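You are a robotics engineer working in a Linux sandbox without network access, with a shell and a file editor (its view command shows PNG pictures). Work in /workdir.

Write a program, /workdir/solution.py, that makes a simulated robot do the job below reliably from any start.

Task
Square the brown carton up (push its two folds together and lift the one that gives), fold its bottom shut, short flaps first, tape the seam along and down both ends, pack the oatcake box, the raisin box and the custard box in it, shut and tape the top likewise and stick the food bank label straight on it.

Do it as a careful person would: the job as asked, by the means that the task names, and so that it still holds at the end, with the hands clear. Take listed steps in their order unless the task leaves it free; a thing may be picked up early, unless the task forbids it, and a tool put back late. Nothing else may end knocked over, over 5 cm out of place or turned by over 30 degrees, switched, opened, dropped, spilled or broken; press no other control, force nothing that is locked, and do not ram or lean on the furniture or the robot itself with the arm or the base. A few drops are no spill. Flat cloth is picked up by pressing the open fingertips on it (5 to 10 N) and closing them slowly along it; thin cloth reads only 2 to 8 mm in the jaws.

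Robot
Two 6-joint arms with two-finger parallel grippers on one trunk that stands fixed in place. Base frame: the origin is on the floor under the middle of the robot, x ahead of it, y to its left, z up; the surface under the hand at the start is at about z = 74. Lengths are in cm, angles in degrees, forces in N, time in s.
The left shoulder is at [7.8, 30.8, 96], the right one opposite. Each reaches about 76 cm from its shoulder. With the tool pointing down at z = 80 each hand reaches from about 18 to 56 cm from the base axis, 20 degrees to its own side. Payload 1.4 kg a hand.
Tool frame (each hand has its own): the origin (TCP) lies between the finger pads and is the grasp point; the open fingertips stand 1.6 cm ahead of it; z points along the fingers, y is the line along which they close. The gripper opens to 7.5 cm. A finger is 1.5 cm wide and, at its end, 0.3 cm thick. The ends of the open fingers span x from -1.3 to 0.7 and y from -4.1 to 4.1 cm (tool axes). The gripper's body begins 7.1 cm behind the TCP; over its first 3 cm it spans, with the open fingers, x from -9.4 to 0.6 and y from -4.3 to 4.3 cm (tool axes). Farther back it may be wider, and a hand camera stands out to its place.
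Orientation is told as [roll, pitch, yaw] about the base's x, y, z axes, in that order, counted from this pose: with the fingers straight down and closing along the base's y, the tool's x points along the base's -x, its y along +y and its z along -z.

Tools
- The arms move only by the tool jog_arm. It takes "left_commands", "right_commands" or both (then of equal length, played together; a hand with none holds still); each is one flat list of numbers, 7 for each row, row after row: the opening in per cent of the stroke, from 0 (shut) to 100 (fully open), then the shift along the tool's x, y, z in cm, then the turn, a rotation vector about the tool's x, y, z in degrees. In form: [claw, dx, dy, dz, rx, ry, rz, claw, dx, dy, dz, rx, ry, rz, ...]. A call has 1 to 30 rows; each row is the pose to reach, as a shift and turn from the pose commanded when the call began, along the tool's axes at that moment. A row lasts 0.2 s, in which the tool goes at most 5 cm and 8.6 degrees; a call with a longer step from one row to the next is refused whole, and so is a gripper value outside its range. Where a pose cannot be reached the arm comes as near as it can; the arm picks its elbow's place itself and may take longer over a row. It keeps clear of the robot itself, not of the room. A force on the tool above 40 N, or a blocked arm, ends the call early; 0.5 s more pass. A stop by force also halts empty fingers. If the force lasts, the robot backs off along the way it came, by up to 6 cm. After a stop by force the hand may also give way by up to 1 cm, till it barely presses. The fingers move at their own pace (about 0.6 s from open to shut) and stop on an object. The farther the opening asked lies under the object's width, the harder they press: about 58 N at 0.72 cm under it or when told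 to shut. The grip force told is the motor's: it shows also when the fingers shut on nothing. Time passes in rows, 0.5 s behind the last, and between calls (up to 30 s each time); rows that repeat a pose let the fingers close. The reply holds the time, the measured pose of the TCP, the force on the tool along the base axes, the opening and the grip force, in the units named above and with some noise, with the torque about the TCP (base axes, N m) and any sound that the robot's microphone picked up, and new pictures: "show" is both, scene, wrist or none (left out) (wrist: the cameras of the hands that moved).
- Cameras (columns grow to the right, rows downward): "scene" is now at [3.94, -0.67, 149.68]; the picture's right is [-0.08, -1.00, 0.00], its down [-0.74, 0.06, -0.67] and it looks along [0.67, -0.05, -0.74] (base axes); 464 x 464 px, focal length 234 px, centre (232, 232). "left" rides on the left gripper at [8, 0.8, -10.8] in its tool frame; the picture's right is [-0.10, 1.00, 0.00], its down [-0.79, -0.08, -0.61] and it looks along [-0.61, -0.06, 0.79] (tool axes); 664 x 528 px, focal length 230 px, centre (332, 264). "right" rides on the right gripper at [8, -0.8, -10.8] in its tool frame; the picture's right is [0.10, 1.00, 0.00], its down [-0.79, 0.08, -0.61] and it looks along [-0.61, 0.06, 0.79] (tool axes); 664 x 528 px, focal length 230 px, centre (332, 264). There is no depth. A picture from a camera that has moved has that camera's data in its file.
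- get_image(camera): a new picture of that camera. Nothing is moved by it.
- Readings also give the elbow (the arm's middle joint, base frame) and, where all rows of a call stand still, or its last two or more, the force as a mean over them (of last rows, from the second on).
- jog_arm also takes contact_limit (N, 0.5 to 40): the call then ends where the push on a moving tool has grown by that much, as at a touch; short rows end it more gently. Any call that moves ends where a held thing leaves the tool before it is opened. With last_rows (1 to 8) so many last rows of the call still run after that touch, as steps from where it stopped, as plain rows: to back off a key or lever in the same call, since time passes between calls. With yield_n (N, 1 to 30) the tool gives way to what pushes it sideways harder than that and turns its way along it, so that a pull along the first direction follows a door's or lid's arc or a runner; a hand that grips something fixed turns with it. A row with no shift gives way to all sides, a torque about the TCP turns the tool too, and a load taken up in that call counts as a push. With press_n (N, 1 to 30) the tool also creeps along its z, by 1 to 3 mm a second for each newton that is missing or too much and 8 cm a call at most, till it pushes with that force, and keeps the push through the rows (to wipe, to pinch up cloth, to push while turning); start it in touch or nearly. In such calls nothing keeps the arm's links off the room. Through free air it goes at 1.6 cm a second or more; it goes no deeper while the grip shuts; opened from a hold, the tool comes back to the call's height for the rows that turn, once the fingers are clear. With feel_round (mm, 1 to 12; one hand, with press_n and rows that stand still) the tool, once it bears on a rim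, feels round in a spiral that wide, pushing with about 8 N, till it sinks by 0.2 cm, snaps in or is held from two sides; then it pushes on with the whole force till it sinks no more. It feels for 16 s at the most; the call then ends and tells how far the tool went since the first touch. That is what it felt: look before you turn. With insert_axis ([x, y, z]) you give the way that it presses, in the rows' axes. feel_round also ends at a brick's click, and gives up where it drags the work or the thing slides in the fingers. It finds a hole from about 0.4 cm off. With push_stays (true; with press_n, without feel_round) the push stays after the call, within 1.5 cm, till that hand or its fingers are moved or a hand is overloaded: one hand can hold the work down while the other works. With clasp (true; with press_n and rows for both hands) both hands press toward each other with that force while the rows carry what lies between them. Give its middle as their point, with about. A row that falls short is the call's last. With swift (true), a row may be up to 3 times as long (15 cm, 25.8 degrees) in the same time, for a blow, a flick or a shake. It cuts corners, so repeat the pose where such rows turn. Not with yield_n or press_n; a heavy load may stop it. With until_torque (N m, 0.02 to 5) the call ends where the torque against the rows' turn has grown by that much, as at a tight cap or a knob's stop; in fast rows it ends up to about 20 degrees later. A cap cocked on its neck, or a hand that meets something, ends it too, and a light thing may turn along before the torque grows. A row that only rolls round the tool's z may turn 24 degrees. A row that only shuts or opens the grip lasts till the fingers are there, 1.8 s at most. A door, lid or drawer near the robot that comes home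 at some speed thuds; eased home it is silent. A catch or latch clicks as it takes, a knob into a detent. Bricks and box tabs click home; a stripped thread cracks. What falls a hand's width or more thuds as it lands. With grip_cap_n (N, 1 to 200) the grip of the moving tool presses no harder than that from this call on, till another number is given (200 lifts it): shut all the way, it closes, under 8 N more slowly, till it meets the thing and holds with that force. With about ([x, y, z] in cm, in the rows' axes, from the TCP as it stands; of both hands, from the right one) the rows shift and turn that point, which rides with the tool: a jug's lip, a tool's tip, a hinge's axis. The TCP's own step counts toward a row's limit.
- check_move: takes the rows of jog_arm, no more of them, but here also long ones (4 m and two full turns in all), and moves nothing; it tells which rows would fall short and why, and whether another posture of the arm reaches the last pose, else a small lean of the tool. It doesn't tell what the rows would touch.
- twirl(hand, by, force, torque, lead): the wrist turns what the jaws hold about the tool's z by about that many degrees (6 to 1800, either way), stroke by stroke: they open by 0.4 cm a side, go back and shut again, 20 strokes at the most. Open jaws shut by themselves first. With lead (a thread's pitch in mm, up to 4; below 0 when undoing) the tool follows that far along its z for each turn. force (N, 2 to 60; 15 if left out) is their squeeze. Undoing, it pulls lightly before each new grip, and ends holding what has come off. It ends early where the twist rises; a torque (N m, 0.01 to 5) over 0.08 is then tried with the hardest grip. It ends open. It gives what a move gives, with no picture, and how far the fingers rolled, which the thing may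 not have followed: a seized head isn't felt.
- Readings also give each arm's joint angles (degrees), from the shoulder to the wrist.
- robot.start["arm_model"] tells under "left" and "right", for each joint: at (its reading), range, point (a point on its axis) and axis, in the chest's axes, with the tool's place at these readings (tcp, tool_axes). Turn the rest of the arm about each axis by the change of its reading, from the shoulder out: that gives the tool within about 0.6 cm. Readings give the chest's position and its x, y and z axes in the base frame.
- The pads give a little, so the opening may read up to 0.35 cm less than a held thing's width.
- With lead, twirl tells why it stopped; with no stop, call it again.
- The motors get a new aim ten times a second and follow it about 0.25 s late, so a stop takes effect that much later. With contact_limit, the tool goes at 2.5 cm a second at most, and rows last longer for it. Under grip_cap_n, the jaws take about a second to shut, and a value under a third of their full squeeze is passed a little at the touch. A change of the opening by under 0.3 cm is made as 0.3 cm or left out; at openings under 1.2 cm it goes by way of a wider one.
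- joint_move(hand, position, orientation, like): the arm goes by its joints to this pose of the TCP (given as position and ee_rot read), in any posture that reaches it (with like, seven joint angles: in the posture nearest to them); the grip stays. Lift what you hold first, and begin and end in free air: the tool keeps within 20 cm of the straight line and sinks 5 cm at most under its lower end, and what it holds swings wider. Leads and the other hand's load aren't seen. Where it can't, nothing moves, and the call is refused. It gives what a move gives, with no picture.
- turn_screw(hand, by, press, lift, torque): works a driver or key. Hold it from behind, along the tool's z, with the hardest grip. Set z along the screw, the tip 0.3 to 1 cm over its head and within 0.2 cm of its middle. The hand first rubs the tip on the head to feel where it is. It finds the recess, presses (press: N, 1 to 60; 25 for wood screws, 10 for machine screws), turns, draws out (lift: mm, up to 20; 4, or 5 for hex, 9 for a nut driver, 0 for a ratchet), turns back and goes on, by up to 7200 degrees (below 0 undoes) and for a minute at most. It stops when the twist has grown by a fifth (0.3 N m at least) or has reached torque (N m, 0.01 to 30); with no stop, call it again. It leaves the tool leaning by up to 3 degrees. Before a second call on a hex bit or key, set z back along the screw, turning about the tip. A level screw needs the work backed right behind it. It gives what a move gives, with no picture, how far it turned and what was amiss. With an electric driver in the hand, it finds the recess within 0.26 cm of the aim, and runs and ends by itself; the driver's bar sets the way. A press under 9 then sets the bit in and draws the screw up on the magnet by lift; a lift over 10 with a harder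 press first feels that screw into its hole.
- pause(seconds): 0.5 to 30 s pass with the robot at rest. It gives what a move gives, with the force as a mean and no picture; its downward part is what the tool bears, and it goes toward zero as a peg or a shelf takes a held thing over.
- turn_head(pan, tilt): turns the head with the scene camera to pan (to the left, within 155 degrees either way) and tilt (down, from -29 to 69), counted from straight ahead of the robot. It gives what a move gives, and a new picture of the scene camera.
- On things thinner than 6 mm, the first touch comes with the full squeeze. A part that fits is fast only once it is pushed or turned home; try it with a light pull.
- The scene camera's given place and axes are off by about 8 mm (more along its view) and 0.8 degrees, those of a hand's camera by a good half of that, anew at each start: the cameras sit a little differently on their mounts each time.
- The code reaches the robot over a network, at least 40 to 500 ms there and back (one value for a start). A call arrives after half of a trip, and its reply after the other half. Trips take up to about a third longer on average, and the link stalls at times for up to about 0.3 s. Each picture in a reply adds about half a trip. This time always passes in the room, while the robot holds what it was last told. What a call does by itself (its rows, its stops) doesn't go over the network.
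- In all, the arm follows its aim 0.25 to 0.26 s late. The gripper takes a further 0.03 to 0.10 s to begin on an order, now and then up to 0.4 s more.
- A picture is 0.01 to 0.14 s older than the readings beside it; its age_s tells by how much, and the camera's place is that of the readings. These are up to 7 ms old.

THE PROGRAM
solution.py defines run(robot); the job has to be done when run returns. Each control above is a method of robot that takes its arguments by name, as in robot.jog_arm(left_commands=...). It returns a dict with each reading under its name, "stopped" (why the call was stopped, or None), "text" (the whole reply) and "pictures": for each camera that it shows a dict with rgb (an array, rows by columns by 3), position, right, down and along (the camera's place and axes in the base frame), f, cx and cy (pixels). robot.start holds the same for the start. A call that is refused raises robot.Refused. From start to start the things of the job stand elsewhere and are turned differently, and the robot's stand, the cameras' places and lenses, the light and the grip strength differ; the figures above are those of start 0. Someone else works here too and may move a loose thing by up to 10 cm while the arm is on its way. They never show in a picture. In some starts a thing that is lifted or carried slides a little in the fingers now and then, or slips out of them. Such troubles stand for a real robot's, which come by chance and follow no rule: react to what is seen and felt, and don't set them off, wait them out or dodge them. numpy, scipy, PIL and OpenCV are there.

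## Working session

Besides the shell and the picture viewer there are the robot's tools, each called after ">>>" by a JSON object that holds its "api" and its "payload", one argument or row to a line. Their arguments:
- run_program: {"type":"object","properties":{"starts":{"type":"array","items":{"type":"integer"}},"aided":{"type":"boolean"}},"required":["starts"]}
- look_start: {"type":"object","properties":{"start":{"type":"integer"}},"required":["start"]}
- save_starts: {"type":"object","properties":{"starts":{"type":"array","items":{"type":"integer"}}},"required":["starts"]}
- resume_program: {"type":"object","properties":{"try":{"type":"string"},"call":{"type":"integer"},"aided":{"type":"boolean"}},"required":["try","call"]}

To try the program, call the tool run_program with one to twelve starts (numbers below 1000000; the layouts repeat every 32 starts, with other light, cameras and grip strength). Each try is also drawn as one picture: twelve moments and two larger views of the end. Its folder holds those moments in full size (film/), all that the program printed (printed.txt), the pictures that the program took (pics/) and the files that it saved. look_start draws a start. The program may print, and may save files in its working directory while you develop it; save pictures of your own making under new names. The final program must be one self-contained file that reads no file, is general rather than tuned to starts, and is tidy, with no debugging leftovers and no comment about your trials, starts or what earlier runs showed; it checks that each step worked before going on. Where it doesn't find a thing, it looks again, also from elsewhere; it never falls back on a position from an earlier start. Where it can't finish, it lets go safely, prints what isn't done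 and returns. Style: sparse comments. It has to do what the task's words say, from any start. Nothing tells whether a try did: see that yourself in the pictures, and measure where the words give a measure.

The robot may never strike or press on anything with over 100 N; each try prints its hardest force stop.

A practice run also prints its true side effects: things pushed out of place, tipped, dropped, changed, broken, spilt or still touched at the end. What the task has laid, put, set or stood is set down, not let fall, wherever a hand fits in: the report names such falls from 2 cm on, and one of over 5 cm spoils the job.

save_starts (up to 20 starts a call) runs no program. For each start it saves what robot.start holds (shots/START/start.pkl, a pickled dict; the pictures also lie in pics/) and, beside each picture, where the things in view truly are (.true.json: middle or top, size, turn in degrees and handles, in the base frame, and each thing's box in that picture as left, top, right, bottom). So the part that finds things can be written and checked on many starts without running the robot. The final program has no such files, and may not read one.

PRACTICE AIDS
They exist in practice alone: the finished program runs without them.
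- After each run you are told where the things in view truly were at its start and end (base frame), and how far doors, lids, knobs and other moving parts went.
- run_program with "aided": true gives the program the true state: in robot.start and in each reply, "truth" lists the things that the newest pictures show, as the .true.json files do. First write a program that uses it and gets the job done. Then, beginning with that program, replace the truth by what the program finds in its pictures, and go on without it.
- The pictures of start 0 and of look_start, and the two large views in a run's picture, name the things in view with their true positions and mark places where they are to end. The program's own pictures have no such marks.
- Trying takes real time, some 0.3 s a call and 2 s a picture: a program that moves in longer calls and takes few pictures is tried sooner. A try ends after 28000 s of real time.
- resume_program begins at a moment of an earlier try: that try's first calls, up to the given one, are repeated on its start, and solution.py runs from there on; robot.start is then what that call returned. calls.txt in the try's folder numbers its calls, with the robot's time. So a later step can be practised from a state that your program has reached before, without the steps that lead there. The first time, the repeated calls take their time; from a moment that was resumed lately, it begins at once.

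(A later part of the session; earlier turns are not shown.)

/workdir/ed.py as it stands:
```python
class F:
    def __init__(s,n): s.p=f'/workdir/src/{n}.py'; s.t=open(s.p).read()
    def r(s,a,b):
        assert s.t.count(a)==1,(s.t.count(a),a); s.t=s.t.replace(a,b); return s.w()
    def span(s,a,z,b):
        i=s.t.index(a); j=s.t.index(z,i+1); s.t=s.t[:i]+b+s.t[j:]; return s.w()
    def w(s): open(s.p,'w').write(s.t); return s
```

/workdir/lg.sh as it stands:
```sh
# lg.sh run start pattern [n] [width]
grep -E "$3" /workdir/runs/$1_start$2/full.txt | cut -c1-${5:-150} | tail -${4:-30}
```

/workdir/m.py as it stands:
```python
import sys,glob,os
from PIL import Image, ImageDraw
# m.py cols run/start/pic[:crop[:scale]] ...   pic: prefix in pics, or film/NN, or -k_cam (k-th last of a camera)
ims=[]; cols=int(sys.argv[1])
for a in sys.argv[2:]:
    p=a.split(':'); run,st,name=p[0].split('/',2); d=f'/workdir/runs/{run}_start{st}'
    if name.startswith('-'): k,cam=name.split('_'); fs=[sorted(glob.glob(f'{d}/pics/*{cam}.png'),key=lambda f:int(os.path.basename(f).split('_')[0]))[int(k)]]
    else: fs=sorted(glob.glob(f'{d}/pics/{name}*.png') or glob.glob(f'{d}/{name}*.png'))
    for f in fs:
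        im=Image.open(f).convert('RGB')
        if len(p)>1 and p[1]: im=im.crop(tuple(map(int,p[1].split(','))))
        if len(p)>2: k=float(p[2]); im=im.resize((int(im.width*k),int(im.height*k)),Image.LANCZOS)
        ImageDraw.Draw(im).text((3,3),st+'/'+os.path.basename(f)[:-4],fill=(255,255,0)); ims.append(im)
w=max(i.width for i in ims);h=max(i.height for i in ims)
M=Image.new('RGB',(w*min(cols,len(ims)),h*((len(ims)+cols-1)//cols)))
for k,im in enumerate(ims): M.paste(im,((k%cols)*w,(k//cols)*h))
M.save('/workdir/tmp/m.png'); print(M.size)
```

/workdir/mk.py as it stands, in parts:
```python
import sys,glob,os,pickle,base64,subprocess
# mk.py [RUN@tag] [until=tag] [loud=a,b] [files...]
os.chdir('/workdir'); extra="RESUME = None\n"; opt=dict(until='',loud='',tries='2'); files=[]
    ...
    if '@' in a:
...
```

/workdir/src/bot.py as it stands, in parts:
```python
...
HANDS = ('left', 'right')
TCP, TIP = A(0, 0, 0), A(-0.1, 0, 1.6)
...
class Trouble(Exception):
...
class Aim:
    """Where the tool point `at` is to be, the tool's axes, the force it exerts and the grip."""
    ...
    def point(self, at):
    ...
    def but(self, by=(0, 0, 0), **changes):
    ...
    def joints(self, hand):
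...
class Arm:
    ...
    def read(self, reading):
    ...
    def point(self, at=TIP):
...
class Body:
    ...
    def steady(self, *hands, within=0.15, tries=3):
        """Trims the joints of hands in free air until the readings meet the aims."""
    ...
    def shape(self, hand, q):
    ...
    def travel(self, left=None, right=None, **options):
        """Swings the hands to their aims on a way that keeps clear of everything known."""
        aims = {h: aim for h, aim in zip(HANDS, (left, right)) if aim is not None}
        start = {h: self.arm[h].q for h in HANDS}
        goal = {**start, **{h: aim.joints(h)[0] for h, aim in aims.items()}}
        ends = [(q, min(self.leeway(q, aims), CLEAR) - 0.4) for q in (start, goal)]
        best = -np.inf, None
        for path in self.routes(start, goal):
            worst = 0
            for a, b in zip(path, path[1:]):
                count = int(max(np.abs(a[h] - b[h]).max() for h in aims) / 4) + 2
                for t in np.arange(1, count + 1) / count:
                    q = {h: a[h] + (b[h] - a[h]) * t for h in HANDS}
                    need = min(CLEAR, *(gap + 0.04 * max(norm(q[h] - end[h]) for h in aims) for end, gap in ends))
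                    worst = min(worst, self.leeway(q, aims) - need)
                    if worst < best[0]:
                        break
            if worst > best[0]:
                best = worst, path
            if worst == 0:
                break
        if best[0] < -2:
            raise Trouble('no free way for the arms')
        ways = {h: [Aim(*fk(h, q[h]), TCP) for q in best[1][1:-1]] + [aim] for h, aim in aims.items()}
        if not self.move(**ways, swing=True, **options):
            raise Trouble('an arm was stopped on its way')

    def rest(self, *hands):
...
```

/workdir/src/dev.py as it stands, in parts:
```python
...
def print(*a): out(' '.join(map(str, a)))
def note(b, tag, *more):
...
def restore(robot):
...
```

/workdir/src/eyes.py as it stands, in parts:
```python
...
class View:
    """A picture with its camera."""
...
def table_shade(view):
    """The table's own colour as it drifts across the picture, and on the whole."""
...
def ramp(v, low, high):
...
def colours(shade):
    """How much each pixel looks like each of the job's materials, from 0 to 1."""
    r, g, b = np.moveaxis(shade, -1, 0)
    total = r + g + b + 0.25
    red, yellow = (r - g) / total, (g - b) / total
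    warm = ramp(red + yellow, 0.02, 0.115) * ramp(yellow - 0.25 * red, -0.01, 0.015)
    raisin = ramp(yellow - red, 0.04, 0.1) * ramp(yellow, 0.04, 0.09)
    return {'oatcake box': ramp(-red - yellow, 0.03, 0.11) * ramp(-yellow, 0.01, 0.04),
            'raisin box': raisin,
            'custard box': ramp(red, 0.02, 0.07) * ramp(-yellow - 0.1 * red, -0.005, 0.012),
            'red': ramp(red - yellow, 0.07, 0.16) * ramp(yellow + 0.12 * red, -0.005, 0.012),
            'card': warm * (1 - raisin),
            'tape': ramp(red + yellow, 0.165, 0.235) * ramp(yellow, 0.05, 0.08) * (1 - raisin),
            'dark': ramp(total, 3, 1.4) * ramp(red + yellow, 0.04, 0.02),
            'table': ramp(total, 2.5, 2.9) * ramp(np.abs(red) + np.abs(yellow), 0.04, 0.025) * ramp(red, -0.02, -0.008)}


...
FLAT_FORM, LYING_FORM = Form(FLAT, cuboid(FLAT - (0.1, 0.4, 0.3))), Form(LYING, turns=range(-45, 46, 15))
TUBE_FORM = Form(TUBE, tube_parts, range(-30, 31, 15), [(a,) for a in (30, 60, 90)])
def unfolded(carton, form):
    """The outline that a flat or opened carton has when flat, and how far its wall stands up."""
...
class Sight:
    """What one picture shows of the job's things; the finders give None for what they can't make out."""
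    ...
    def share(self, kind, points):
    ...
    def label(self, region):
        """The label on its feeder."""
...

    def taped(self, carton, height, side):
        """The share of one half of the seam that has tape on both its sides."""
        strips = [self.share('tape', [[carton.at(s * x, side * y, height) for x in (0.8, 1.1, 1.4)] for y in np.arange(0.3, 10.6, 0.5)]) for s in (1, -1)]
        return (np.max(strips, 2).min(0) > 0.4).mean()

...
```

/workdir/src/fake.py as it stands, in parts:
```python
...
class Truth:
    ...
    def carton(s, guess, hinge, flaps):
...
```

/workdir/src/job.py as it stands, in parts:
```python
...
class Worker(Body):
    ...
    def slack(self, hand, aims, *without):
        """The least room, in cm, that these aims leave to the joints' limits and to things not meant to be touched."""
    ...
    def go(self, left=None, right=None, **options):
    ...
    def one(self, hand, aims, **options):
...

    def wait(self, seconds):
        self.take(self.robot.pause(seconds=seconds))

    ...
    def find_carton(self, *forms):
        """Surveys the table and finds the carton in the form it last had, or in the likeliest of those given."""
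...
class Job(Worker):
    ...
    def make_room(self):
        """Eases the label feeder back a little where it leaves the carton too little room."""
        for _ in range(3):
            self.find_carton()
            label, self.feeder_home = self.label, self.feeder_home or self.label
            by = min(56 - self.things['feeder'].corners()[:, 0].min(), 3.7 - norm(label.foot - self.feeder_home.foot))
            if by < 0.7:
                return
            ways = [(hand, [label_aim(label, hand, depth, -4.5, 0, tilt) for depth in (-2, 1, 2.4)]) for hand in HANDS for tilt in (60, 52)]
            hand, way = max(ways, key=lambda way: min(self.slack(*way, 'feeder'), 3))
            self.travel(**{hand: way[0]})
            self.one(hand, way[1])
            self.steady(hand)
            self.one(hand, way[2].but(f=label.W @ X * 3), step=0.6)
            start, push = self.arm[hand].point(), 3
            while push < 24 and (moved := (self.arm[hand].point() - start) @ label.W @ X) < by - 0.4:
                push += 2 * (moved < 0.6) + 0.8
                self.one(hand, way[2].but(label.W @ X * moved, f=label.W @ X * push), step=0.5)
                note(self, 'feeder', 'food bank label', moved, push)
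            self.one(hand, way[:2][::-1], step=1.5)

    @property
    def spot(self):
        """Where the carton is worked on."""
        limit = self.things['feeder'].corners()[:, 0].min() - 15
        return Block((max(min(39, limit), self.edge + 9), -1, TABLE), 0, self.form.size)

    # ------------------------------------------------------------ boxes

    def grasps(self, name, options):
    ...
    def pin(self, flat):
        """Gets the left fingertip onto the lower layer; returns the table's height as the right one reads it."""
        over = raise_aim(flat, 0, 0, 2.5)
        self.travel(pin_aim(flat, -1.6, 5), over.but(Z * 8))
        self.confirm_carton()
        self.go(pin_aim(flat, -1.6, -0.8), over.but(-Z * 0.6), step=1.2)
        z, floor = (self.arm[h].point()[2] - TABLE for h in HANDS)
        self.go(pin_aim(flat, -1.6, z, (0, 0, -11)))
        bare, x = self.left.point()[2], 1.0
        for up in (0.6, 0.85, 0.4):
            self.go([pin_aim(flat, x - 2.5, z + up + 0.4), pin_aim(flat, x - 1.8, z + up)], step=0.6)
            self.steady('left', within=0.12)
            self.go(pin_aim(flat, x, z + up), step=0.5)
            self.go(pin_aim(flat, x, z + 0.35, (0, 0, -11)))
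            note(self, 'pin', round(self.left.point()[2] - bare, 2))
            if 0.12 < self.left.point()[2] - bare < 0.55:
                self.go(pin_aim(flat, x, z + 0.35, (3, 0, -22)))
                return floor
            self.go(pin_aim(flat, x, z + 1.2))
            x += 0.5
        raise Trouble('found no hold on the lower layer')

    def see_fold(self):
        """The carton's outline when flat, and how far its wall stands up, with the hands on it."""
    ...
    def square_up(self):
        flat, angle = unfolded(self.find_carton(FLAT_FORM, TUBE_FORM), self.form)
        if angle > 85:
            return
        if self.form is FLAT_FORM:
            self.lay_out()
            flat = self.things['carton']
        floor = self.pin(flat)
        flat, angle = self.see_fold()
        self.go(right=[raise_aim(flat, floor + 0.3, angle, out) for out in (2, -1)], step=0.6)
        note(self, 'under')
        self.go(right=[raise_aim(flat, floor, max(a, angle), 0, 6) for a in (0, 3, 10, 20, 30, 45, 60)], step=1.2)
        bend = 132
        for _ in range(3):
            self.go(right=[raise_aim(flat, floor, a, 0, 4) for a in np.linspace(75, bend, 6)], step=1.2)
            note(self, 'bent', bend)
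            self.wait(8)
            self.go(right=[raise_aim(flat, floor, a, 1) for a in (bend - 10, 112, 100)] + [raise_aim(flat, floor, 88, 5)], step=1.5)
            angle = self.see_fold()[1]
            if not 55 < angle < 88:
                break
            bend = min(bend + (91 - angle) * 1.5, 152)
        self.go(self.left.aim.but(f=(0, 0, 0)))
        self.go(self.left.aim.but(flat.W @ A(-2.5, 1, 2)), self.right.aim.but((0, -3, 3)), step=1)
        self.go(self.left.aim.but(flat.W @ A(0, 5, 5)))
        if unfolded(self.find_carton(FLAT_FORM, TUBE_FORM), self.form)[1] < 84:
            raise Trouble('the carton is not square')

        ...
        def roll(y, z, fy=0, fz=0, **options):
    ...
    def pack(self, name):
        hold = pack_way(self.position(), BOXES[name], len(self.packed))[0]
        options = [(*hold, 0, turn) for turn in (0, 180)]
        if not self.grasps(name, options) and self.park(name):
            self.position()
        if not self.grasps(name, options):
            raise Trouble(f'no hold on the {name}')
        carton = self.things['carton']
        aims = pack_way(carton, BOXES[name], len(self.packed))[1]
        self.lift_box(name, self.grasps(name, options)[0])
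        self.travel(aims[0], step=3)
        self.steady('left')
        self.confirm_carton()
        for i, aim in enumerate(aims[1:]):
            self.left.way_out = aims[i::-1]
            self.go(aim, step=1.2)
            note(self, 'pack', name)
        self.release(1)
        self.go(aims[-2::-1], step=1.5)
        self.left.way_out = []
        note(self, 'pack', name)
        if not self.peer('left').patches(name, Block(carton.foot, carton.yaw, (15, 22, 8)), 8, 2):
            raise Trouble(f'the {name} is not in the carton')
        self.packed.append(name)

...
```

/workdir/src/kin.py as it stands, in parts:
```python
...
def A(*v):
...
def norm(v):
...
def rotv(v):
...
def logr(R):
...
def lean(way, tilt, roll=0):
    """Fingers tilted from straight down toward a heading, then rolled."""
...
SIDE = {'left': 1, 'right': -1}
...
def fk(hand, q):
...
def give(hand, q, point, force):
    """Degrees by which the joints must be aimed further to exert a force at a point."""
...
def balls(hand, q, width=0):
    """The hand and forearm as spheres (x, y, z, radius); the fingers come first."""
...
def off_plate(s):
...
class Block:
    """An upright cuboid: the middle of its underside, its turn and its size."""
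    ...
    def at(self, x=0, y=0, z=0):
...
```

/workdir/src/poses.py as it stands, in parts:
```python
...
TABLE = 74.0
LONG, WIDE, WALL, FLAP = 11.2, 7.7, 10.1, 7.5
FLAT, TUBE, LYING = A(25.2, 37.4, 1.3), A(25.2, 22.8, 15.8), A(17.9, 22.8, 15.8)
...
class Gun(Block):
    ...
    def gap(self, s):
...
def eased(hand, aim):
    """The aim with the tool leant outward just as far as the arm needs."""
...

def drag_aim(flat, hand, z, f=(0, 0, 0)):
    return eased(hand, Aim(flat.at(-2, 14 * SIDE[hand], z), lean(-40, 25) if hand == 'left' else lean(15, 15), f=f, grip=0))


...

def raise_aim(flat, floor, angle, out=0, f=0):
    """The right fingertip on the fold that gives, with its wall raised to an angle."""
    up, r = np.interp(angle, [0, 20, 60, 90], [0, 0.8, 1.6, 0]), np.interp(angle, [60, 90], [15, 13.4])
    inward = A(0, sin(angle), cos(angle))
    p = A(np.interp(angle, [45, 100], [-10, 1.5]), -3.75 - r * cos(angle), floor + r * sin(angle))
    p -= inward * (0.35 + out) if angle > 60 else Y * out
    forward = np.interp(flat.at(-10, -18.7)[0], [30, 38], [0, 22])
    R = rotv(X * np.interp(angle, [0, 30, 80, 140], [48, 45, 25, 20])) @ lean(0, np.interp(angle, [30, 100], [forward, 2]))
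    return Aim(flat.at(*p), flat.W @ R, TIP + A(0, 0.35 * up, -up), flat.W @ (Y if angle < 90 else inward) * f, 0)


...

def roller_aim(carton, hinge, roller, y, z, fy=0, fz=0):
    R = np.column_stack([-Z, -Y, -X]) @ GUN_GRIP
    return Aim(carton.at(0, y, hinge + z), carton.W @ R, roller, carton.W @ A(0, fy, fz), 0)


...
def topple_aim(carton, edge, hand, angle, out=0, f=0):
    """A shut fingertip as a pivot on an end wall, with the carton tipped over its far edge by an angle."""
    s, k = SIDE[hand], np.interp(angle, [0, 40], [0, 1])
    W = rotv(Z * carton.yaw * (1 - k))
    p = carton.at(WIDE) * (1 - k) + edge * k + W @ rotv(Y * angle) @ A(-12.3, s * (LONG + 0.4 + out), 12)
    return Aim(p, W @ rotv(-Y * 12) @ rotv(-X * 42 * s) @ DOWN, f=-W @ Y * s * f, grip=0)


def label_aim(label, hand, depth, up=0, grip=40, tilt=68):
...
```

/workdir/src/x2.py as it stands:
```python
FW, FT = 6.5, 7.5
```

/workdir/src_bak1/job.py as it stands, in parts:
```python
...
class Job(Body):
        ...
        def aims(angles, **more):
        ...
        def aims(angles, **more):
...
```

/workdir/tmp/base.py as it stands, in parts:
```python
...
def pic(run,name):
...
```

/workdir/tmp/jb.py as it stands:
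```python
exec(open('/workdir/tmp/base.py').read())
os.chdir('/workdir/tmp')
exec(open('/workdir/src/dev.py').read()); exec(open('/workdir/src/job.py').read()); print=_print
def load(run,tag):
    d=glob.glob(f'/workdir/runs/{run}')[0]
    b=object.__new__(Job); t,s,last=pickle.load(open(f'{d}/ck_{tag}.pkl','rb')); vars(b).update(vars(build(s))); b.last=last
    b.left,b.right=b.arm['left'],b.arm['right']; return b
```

>>> {"api": "resume_program", "payload": {
  "try": "092_start21",
  "call": 169,
  "aided": true
}}

```text
start 21: the program ran to its end; ended at 447 s after 75 calls; force stops 0; side effects: none; picture: runs/094_start21/film.png
truly, at the start (base frame, cm): brown carton middle [45.4, -4.2, 74.2], turned -64.0 degrees; oatcake box middle [40.3, 24.4, 76.0], turned 80.0 degrees; brown carton inside top [41.4, -6.2, 81.8], turned -64.0 degrees; raisin box middle [49.9, 17.3, 75.8], turned -104.0 degrees; custard box middle [58.7, 22.5, 76.1], turned -95.0 degrees; food bank label middle [71.2, 16.1, 81.5], turned -119.0 degrees; brown carton left bottom flap middle [36.2, -4.8, 74.8], turned to 0.0 degrees (shut 90.0, open 0.0); brown carton front bottom flap middle [37.4, -8.1, 74.2], turned to 0.0 degrees (shut 90.0, open 0.0); brown carton left wall middle [43.9, -1.1, 74.8], turned to 2.0 degrees (shut 90.0, open 0.0); brown carton back bottom flap middle [43.9, -21.6, 75.1], turned to 0.0 degrees (shut 90.0, open 0.0); brown carton back wall middle [51.9, -17.8, 75.1], turned to 178.0 degrees (shut 90.0, open 0.0); brown carton left top flap middle [51.5, 2.6, 74.8], turned to 0.0 degrees (shut 90.0, open 0.0); brown carton front top flap middle [53.4, -0.4, 74.2], turned to 0.0 degrees (shut 90.0, open 0.0); brown carton back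 top flap middle [59.9, -13.9, 75.1], turned to 0.0 degrees (shut 90.0, open 0.0); red tape gun middle [52.1, -43.5, 76.9], turned 14.0 degrees
truly, at the end (base frame, cm): oatcake box middle [37.3, 51.9, 76.0], turned 93.0 degrees; raisin box middle [37.4, 37.8, 75.8], turned -87.0 degrees; custard box middle [45.9, 53.2, 76.1], turned -87.0 degrees; red tape gun middle [51.7, -45.0, 76.9], turned 37.0 degrees
truly, parts that move: brown carton left bottom flap turns from 90 (shut) to 0 (open) degrees: 0 at the start, 0 to 93 on the way, 92.9 at the end; brown carton front bottom flap turns from 90 (shut) to 0 (open) degrees: 0 at the start, 0 to 89.5 on the way, 89.5 at the end; brown carton left wall turns from 90 (shut) to 0 (open) degrees: 2 at the start, 2 to 87.9 on the way, 87.4 at the end; brown carton back bottom flap turns from 90 (shut) to 0 (open) degrees: 0 at the start, 0 to 90.5 on the way, 90.4 at the end; brown carton back wall turns from 90 (shut) to 0 (open) degrees: 178 at the start, 92.1 to 178 on the way, 92.6 at the end; brown carton left top flap turns from 90 (shut) to 0 (open) degrees: 0 at the start, 0 to 0 on the way, 0 at the end; brown carton front top flap turns from 90 (shut) to 0 (open) degrees: 0 at the start, -3 to 1.7 on the way, -0.9 at the end; brown carton back top flap turns from 90 (shut) to 0 (open) degrees: 0 at the start, -2.2 to 1.8 on the way, 1.7 at the end
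[held t358] Le[-0.  0.2 -0.1] fbf=86 lbf=93 lw=87 rbf=95
[roller t384] [-2.1 -1.7 0. ] Le[0.  0.2 -0.1] Re[0.2 -0.  0.2] fbf=86 lbf=93 rbf=95
[roll t386] -14.70 -6.50 0 0 [0.4 -14.2 -6. ] 0 Le[0.  0.2 -0.1] Re[0.4 0.5 0.5] fbf=86 rbf=95
[roll t392] -10.90 -6.50 0 0 [-0.3 -12.5 -7. ] 0 Le[0.  0.2 -0.1] Re[-0.4 -1.6 -0.5] fbf=86 rbf=95
[roll t393] -12.50 -6.50 6.50 0 [-0. -11.9 -6.8] 0 Le[-0. -0.2 -0. ] Re[-0.  0.7 -0.3] fbf=86 rbf=95
[roll t396] -12.50 -0.60 6.50 0 [-0.1 -11.9 -0.9] 1 Le[-0. -0.2 -0. ] Re[-0.1 0.7 -0.3] fbf=86 rbf=95
[roll t397] -12.50 0.00 2.50 0 [-0. -12.3 -0.2] 1 Le[0. -0. -0.1] Re[-0.  0.3 -0.2] fbf=87 rbf=95
[roll t398] -12.50 0.60 2.50 0 [-0. -12.3  0.4] 1 Le[0. -0. -0.1] Re[-0.  0.3 -0.2] fbf=87 rbf=95
[roll t399] -12.50 1.20 2.50 0 [0.7 -11.  2. ] 1 Le[0. -0.1 -0.1] Re[0.8 1.5 0.8] fbf=87 rbf=95
[roll t400] -12.50 1.80 2.50 0 [1.1 -9.4 2.7] 1 Le[0. -0.1 -0.1] Re[1.2 3.1 0.9] fbf=87 rbf=95
[roll t401] -9.70 2.70 0 -2 [-0.3 -9.5 2.2] 1 Le[0.  0.1 -0.1] Re[-0.3 0.3 -0.5] fbf=87 rbf=95
[roll t403] -10.10 2.70 0 -7.50 [-0.4 -10.  1.9] 2 Le[0.1 0.1 -0.1] Re[-0.4 0.1 -0.8] fbf=89 rbf=95
[roll t405] -4.50 2.70 0.50 -7.50 [-0.6 -5.  1.9] 3 Le[0.1 0.1 -0.2] Re[-0.6 -0.5 -0.9] fbf=89 rbf=95
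[roll t408] 1.90 2.70 0.50 -7.50 [-0.8 1.4 1.9] 5 Le[0.1 0.1 -0.2] Re[-0.8 -0.4 -0.9] fbf=89 rbf=95
[taped t443] 0.86 5.50 
tape_end: the tape does not cover the seam and the end
TROUBLE tape1 the tape does not cover the seam and the end 443.0
END tape1 443.0
```

```bash
cd /workdir && python3 m.py 2 094/21/-1_right:232,100,432,300:2.5 094/21/-2_scene:190,110,290,210:5; ./lg.sh 094 21 "heard|carton t" 8
```

```text
(1000, 500)
[carton t326] [40. -0.7] -5.60 h22.2 a-6 fit0.99 
[carton t346] [43.5 -0.4] -1.50 h22.2 a-2 fit1.00 
  ! t396 heard: rip
  ! t403 heard: rip
  ! t405 heard: rip
  ! t408 heard: rip, rip
  ! t412 heard: rip, snap
[carton t443] [43.6 -0.5] -1.90 h18.0 a-2 fit1.00 
```

View /workdir/tmp/m.png

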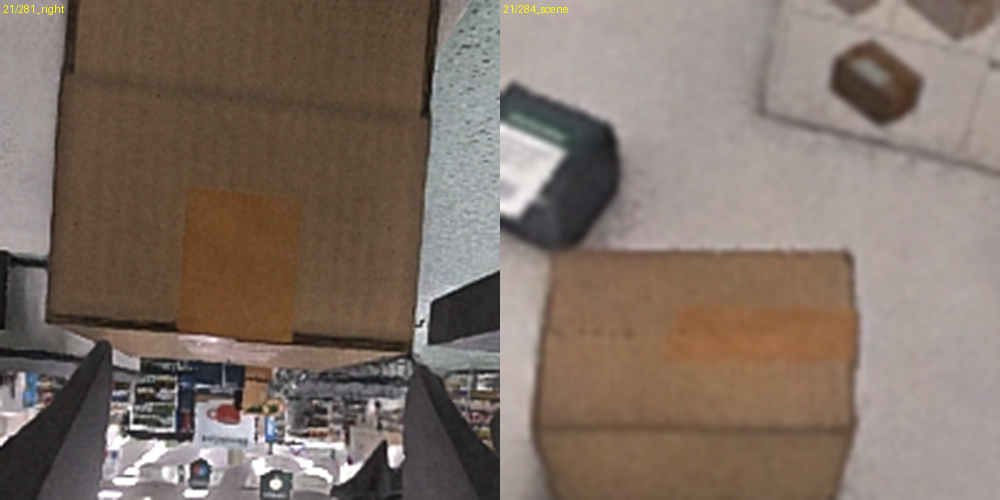

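```bash
cd /workdir && python3 - <<'E'
from ed import F
F('bot').r("self.robot, self.last, self.rips = robot, robot.start, 0","self.robot, self.last = robot, robot.start").r("""        self.rips += len(re.findall(r'\\brip\\b', reply['text']))
""","")
F('job').r(", at, self.rips)",", at)").r("roll(wall, -6.5, FW)","roll(wall, -6.5, 6.5)").r("roll(wall, -0.6, FW)","roll(wall, -0.6, 6.5)").r("0, -FT)","0, -7.5)").r("        roll(wall + 8, top, 0.5, -FT)\n","").r("14.4, top, 0.5, -FT)","14.4, top, 0.9, -7.5)")
E
cat > tmp/a.py <<'E'
exec(open('/workdir/tmp/jb.py').read())
np.set_printoptions(precision=0)
for run,ck,p,c in (('094_start21',('089_start21','long1'),'284',(43.6,-.5,-1.9)),('089_start13',('089_start13','long1'),'239',(40.3,0,-2.2)),('089_start0',('089_start0','tape1'),'219',(42.2,-.5,.7)),('089_start21',('089_start21','long1'),'311',(40.1,-.4,-.8))):
    b=load(*ck); v=View(pic(run,p),b.mount['scene']); s=Sight(v,table_shade(v)[0]); c=Block((*c[:2],TABLE),c[2],(1,1,1))
    r,g,bl=np.moveaxis(s.shade,-1,0); s.mask['w']=(r-bl)/(r+g+bl+.25)
    print(run,100*s.share('w',[[c.at(x,y,18) for y in np.arange(-9,-1.)] for x in np.arange(-6,6.1,.5)]).mean(1))
    print('    ',100*s.share('w',[[c.at(x,y,18) for x in (-1.1,1.1)] for y in np.arange(-12,12.1,1)]).min(1))
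E
python3 tmp/a.py
```

```text
094_start21 [12. 13. 13. 13. 13. 13. 14. 14. 16. 19. 20. 20. 20. 20. 20. 20. 20. 17. 15. 13. 13. 13. 13. 13. 13.]
     [-1. 14. 19. 19. 20. 20. 20. 20. 21. 21. 20. 21. 20. 20. 15. 13. 12. 13. 13. 12. 12. 12. 11.  7. -0.]
089_start13 [13. 13. 13. 14. 14. 14. 15. 18. 21. 22. 22. 21. 24. 22. 22. 22. 21. 18. 15. 14. 14. 14. 13. 13. 13.]
     [-1. 14. 19. 19. 20. 21. 22. 21. 22. 23. 23. 24. 22. 22. 17. 14. 12. 12. 12. 11. 12. 12. 12. 10. -0.]
089_start0 [14. 14. 14. 14. 15. 15. 15. 17. 21. 22. 23. 20. 29. 22. 20. 21. 21. 17. 14. 13. 13. 13. 13. 13. 12.]
     [-1. 20. 19. 19. 19. 21. 21. 21. 22. 22. 21. 23. 24. 24. 16. 14. 13. 13. 11. 11. 11. 11. 11. 10. -0.]
089_start21 [13. 13. 13. 13. 13. 13. 13. 13. 13. 13. 13. 13. 13. 12. 12. 15. 15. 14. 14. 13. 14. 14. 11. 10. 11.]
     [-0.  9. 12. 12. 12. 13. 13. 13. 12. 12. 12. 12. 12. 12. 12. 12. 13. 12. 12. 12. 12. 11. 11.  9.  0.]
```

```bash
cd /workdir && cat > tmp/a.py <<'E'
exec(open('/workdir/tmp/jb.py').read())
b=load('089_start2','clear'); label=b.label
for hand in HANDS:
  for tilt in (75,68,60,52):
    print(hand,tilt,[round(b.slack(hand,[label_aim(label, hand, depth, up, 0, tilt)],'feeder'),1) for depth,up in ((-7,-3),(-2,-4.5),(-2,-6),(2.4,-6))])
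def move(left=None,right=None,**k):
    qs=[b.left.q]+[a.joints('left')[0] for a in left]
    for a,c in zip(qs,qs[1:]):
        for t in np.linspace(.5,1,11):
            q=a+(c-a)*t; p,R=fk('left',q); print(p+R@TIP,round(b.things['feeder'].gap(b.shape('left',q)),1))
    return True
b.move=move; b.travel(left=label_aim(label,'left',-2,-4.5,0,60))
E
python3 tmp/a.py; awk '$2>73 && $2<97' runs/089_start2/calls.txt | tr '\n' ';'
```

```text
left 75 [np.float64(1.8), np.float64(0.8), np.float64(0.3), np.float64(0.4)]
left 68 [np.float64(1.7), np.float64(1.5), np.float64(0.6), np.float64(0.6)]
left 60 [np.float64(-10.2), np.float64(1.3), np.float64(1.1), np.float64(1.4)]
left 52 [np.float64(-14.0), np.float64(0.1), np.float64(0.1), np.float64(1.1)]
right 75 [np.float64(1.2), np.float64(-0.3), np.float64(-1.8), np.float64(-1.8)]
right 68 [np.float64(2.2), np.float64(0.9), np.float64(-0.6), np.float64(-0.6)]
right 60 [np.float64(0.5), np.float64(1.7), np.float64(0.4), np.float64(0.7)]
right 52 [np.float64(-12.3), np.float64(0.6), np.float64(0.6), np.float64(1.6)]
[49.7 38.  89.5] 25.4
[52.2 34.7 88.9] 21.5
[54.3 31.1 88.3] 17.7
[55.9 27.2 87.8] 14.3
[57.1 23.1 87.3] 11.6
[57.8 18.8 87. ] 9.9
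[57.9 14.5 86.7] 9.2
[57.6 10.2 86.5] 4.9
[56.6  6.  86.4] 1.4
[55.2  2.  86.4] 1.1
[53.3 -1.9 86.3] 2.0
[52.6 -1.2 81.6] 2.5
[52.5 -1.1 81.1] 2.4
[52.4 -1.  80.7] 2.0
[52.3 -0.9 80.2] 1.5
[52.2 -0.8 79.8] 1.0
[52.  -0.7 79.3] 0.6
[51.9 -0.6 78.8] 0.2
[51.8 -0.5 78.4] -0.1
[51.7 -0.4 77.9] -0.1
[51.6 -0.3 77.5] 0.0
[51.5 -0.2 77. ] 0.1
46 73.7 s jog_arm;47 73.9 s get_image;48 74.4 s get_image;49 80.1 s jog_arm;50 82.9 s jog_arm;51 83.7 s jog_arm;52 84.5 s jog_arm;53 85.5 s jog_arm;54 86.8 s jog_arm;55 87.8 s jog_arm;56 89.3 s jog_arm;57 90.3 s jog_arm;58 91.3 s jog_arm;59 93.5 s jog_arm;60 96.4 s jog_arm;
```

```bash
cd /workdir && python3 - <<'E'
from ed import F
F('bot').r("""        start = {h: self.arm[h].q for h in HANDS}
""","""        for h, aim in aims.items():
            self.arm[h].grip = max(self.arm[h].grip, aim.grip or 0)
        start = {h: self.arm[h].q for h in HANDS}
""")
F('eyes').r("            'tape': ramp(red + yellow, 0.165, 0.235) * ramp(yellow, 0.05, 0.08) * (1 - raisin),\n","            'warmth': red + yellow,\n").span("    def taped","    def roller",'''    def tape(self, points, bare):
        """Which points look browner than the bare card does."""
        return self.share('warmth', points) > max(np.median(self.share('warmth', bare)), 0.08) * 1.24

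    def taped(self, carton, height, side):
        """The share of one half of the seam that has tape on both its sides."""
        def strip(*xs):
            return [[carton.at(x, side * y, height) for x in xs] for y in np.arange(0.3, 10.1, 0.5)]

        return np.all([self.tape(strip(0.8 * s, 1.1 * s, 1.4 * s), strip(-5.5, 5.5)).any(1) for s in (1, -1)], 0).mean()

    def tape_down(self, carton, hinge):
        """How far the tape reaches down the right end wall without a gap."""
        def strip(*xs):
            return [[carton.at(x, -LONG, hinge + z) for x in xs] for z in np.arange(1, -6, -0.2)]

        return (self.tape(strip(*np.arange(-6, 6, 0.2)), strip(-5.5, 5.5)[15:]).sum(1) * 0.2 > 3).sum() * 0.2

''').r('end wall without a gap','end wall')
F('poses').span("def drag_aim","def raise_aim",'''def off_body(hand, aims, margin):
    """The first of the aims that keeps so far from the robot's base plate, or else the last."""
    def gap(aim):
        q = aim.joints(hand)[0]
        return off_plate(balls(hand, q + give(hand, q, aim.p, aim.f), (aim.grip or 0) * 0.075))

    return next((aim for aim in aims if gap(aim) > margin), aims[-1])


def drag_aim(flat, hand, z, f=(0, 0, 0)):
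    R = lean(-40, 25) if hand == 'left' else lean(15, 15)
    aim = eased(hand, Aim(flat.at(-2, 14 * SIDE[hand], z), R, f=(0, 0, -6), grip=0))
    return off_body(hand, [aim.but(R=rotv(Y * tilt) @ aim.R) for tilt in range(0, 21, 2)], 2.5).but(f=f)


def pin_aim(flat, x, z, f=(0, 0, 0)):
    """The left fingertip between the two layers at the near edge, x deep."""
    R = off_body('left', [Aim(flat.at(-14.2, 6), flat.W @ rotv(-Y * pitch) @ rotv(-X * 10) @ lean(0, 0, -90), f=-Z * 11)
                          for pitch in range(30, 8, -1)], 1.3).R
    return Aim(flat.at(x - 12.6, 6, z), R, f=flat.W @ A(*f), grip=0)


''')
F('job').span("            ways = [(hand, [label_aim","    @property",'''            ways = [(hand, [label_aim(label, hand, -7, -3, 0, 72)] + [label_aim(label, hand, depth, -5.5, 0, tilt) for depth in (-2, 1, 3.2)])
                    for hand in HANDS for tilt in (68, 60)]
            hand, way = max(ways, key=lambda way: min(self.slack(*way, 'feeder'), 1.5))
            arm, along = self.arm[hand], label.W @ X
            self.travel(**{hand: way[0]})
            self.one(hand, way[1:3], step=2)
            self.steady(hand)
            arm.way_out = way[2::-1]
            self.one(hand, way[3], step=0.6)
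            start, push = arm.point(), 4
            while push < 26 and (moved := (arm.point() - start) @ along) < by - 0.4:
                push += 2 * (moved < 0.6) + 0.8
                self.one(hand, way[3].but(along * moved, p=start, f=along * push), step=0.5)
                note(self, 'feeder', 'food bank label', moved, push)
            self.leave(hand)

''').r("3.7 - norm(","4 - norm(").r("""    def wait(self""","""    def leave(self, hand):
        way, self.arm[hand].way_out = self.arm[hand].way_out, []
        self.one(hand, way, step=1.5)

    def wait(self""").r("""        self.go(aims[-2::-1], step=1.5)
        self.left.way_out = []
""","""        self.leave('left')
""").span("        self.go(right=[raise_aim(flat, floor + 0.3, angle, out)","        bend = 132",'''        self.go(right=[raise_aim(flat, floor + 0.25, angle, out) for out in (2, -2.2)], step=0.6)
        note(self, 'under')
        self.go(right=[raise_aim(flat, floor, max(a, angle), a / 45 - 1.3, 6) for a in (3, 10, 20, 30, 45, 60)], step=1.2)
        note(self, 'raised')
        if self.see_fold()[1] < 40:
            raise Trouble('the fold did not come up')
''').r("""        bare, x = self.left.point()[2], 1.0
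""","""        bare, x = self.left.point()[2], 1.0
        self.left.way_out = [pin_aim(flat, *more) for more in ((x, z + 0.7), (-1.5, z + 2), (-1.5, 7))]
""").span("        self.go(self.left.aim.but(f=(0, 0, 0)))","        if unfolded(self.find_carton(FLAT_FORM, TUBE_FORM), self.form)[1] < 84",'''        self.go(right=self.right.aim.but((0, -3, 3)))
        self.leave('left')
''')
E
cat > src/x1.py <<'E'

def run(robot):
    self = b = restore(robot); b.rest()
    def ok(hand, aim):
        q = aim.joints(hand)[0]; q = q + give(hand, q, aim.p, aim.f); p, R = fk(hand, q); p0, R0 = b.arm[hand].sent
        t = robot.check_move(**{hand + '_commands': [0, *(R0.T @ (p - p0)), *logr(R0.T @ R)]})['text']
        return 'body' not in t, off_plate(balls(hand, q))
    b.travel(drag_aim(Block((42, -8, TABLE), 0, FLAT), 'left', 10), drag_aim(Block((42, -40, TABLE), 0, FLAT), 'right', 12))
    def edge(hand, aim):
        lo, hi = -8, 8
        for _ in range(6):
            m = (lo + hi) / 2; good, gap = ok(hand, aim.but(X * m))
            if good: hi = m
            else: lo = m
        return round(float(gap), 1)
    for y in (-16, -6):
        for x in (37, 39, 43):
            flat = Block((x, y, TABLE), 0, FLAT); a = pin_aim(flat, -1.6, 0, (0, 0, -11))
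            print(x, y, 'pitch', round(np.degrees(np.arcsin(a.R[0, 2]))), edge('left', a), edge('left', pin_aim(flat, -1.6, 5)), edge('left', pin_aim(flat, 1, 0, (3, 0, -22))), '|', edge('right', raise_aim(flat, 0, 0, 2.5)), edge('right', drag_aim(flat, 'right', 1, (0, 0, -6))))
    robot.turn_head(pan=150, tilt=-20)
E
python3 mk.py 089_start17@room x1
```

```text
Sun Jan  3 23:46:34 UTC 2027
resume 089_start17 call ['65', '108.5', 's', 'jog_arm'] 108.5
```

>>> {"api": "resume_program", "payload": {
  "try": "089_start17",
  "call": 65,
  "aided": true
}}

```text
start 17: the program ran to its end; ended at 140 s after 183 calls; force stops 0; side effects: none; picture: runs/095_start17/film.png
truly, at the start (base frame, cm): brown carton middle [32.6, -13.0, 74.2], turned -89.0 degrees; oatcake box middle [25.5, 7.2, 76.0], turned -102.0 degrees; brown carton inside top [28.1, -13.1, 81.8], turned -89.0 degrees; raisin box middle [37.7, 6.2, 75.8], turned -94.0 degrees; custard box middle [53.7, 10.7, 76.1], turned 171.0 degrees; food bank label middle [54.4, -7.9, 81.5], turned -88.0 degrees; brown carton left wall middle [32.5, -9.5, 74.8], turned to 2.0 degrees (shut 90.0, open 0.0); brown carton left bottom flap middle [24.0, -9.6, 74.8], turned to 0.0 degrees (shut 90.0, open 0.0); brown carton front bottom flap middle [23.7, -13.1, 74.2], turned to 0.0 degrees (shut 90.0, open 0.0); brown carton back wall middle [32.8, -28.0, 75.1], turned to 178.0 degrees (shut 90.0, open 0.0); brown carton back bottom flap middle [24.0, -28.1, 75.1], turned to 0.0 degrees (shut 90.0, open 0.0); brown carton left top flap middle [41.0, -9.3, 74.8], turned to 0.0 degrees (shut 90.0, open 0.0); brown carton front top flap middle [41.5, -12.8, 74.2], turned to 0.0 degrees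 (shut 90.0, open 0.0); brown carton back top flap middle [41.7, -27.8, 75.1], turned to 0.0 degrees (shut 90.0, open 0.0); label feeder middle [57.0, -7.8, 77.7], turned -88.0 degrees
truly, at the end (base frame, cm): brown carton middle [32.6, -13.0, 74.2], turned -89.0 degrees; oatcake box middle [28.6, 31.7, 76.0], turned 3.0 degrees; brown carton inside top [28.1, -13.1, 81.8], turned -89.0 degrees; raisin box middle [41.7, 38.4, 75.8], turned -88.0 degrees; custard box middle [29.9, 40.0, 76.1], turned -177.0 degrees; food bank label middle [58.2, -7.8, 81.5], turned -88.0 degrees; red tape gun middle [42.3, -56.1, 76.9], turned 12.0 degrees; brown carton left top flap middle [41.0, -9.3, 74.8], turned to 0.0 degrees (shut 90.0, open 0.0); brown carton left wall middle [32.5, -9.5, 74.8], turned to 2.0 degrees (shut 90.0, open 0.0); brown carton front top flap middle [41.5, -12.8, 74.2], turned to 0.0 degrees (shut 90.0, open 0.0); brown carton left bottom flap middle [24.0, -9.6, 74.8], turned to 0.0 degrees (shut 90.0, open 0.0); brown carton right top flap middle [41.4, -31.4, 74.4], turned to -0.0 degrees (shut 90.0, open 0.0); brown carton right wall middle [32.9, -31.5, 74.4], turned to 2.0 degrees (shut 90.0, open 0.0); label feeder middle [60.8, -7.7, 77.7], turned -88.0 degrees; brown carton front bottom flap middle [23.7, -13.1, 74.2], turned to 0.0 degrees (shut 90.0, open 0.0); brown carton back top flap middle [41.7, -27.8, 75.1], turned to 0.0 degrees (shut 90.0, open 0.0)
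truly, parts that move: brown carton left wall turns from 90 (shut) to 0 (open) degrees: 2 at the start, 2 to 2 on the way, 2 at the end; brown carton left bottom flap turns from 90 (shut) to 0 (open) degrees: 0 at the start, 0 to 0 on the way, 0 at the end; brown carton front bottom flap turns from 90 (shut) to 0 (open) degrees: 0 at the start, 0 to 0 on the way, 0 at the end; brown carton back wall turns from 90 (shut) to 0 (open) degrees: 178 at the start, 178 to 178 on the way, 178 at the end; brown carton back bottom flap turns from 90 (shut) to 0 (open) degrees: 0 at the start, 0 to 0 on the way, 0 at the end; brown carton left top flap turns from 90 (shut) to 0 (open) degrees: 0 at the start, 0 to 0 on the way, 0 at the end; brown carton front top flap turns from 90 (shut) to 0 (open) degrees: 0 at the start, 0 to 0 on the way, 0 at the end; brown carton back top flap turns from 90 (shut) to 0 (open) degrees: 0 at the start, 0 to 0 on the way, 0 at the end
37 -16 pitch 9 0.2 -1.1 -0.9 | -6.1 0.2
39 -16 pitch 11 0.2 -0.9 -0.4 | -5.3 0.2
43 -16 pitch 24 -0.5 -1.2 0.1 | -3.1 3.2
37 -6 pitch 9 0.1 -1.1 0.2 | 0.2 0.2
39 -6 pitch 11 0.1 -0.9 0.2 | 0.2 0.2
43 -6 pitch 25 -0.3 -0.9 -0.6 | 0.4 3.2
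```

```bash
cd /workdir && python3 - <<'E'
from ed import F
F('poses').r("for pitch in range(30, 8, -1)], 1.3).R","for pitch in range(30, 8, -2)], 0.9).R").span("    forward = np.interp(flat.at","def upend_aim",'''    forward = np.interp(flat.at(-10, -18.7)[0], [28, 38], [-8, 22])
    R = rotv(X * np.interp(angle, [0, 30, 80, 140], [48, 45, 25, 20])) @ lean(0, np.interp(angle, [30, 100], [forward, 2]))
    return Aim(flat.at(*p), flat.W @ R, TIP + A(0, 0.35 * up, -up), flat.W @ (Y if angle < 90 else inward) * f, 0)


''')
F('job').span("        put_down, self.put_down = self.put_down, None","    def attempt",'''        for _ in range(3):
            try:
                return self.put_down and self.put_down()
            except Trouble as trouble:
                print(f'setting down: {trouble}')

''')
E
python3 mk.py tries=3
```

```text
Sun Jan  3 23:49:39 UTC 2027
```

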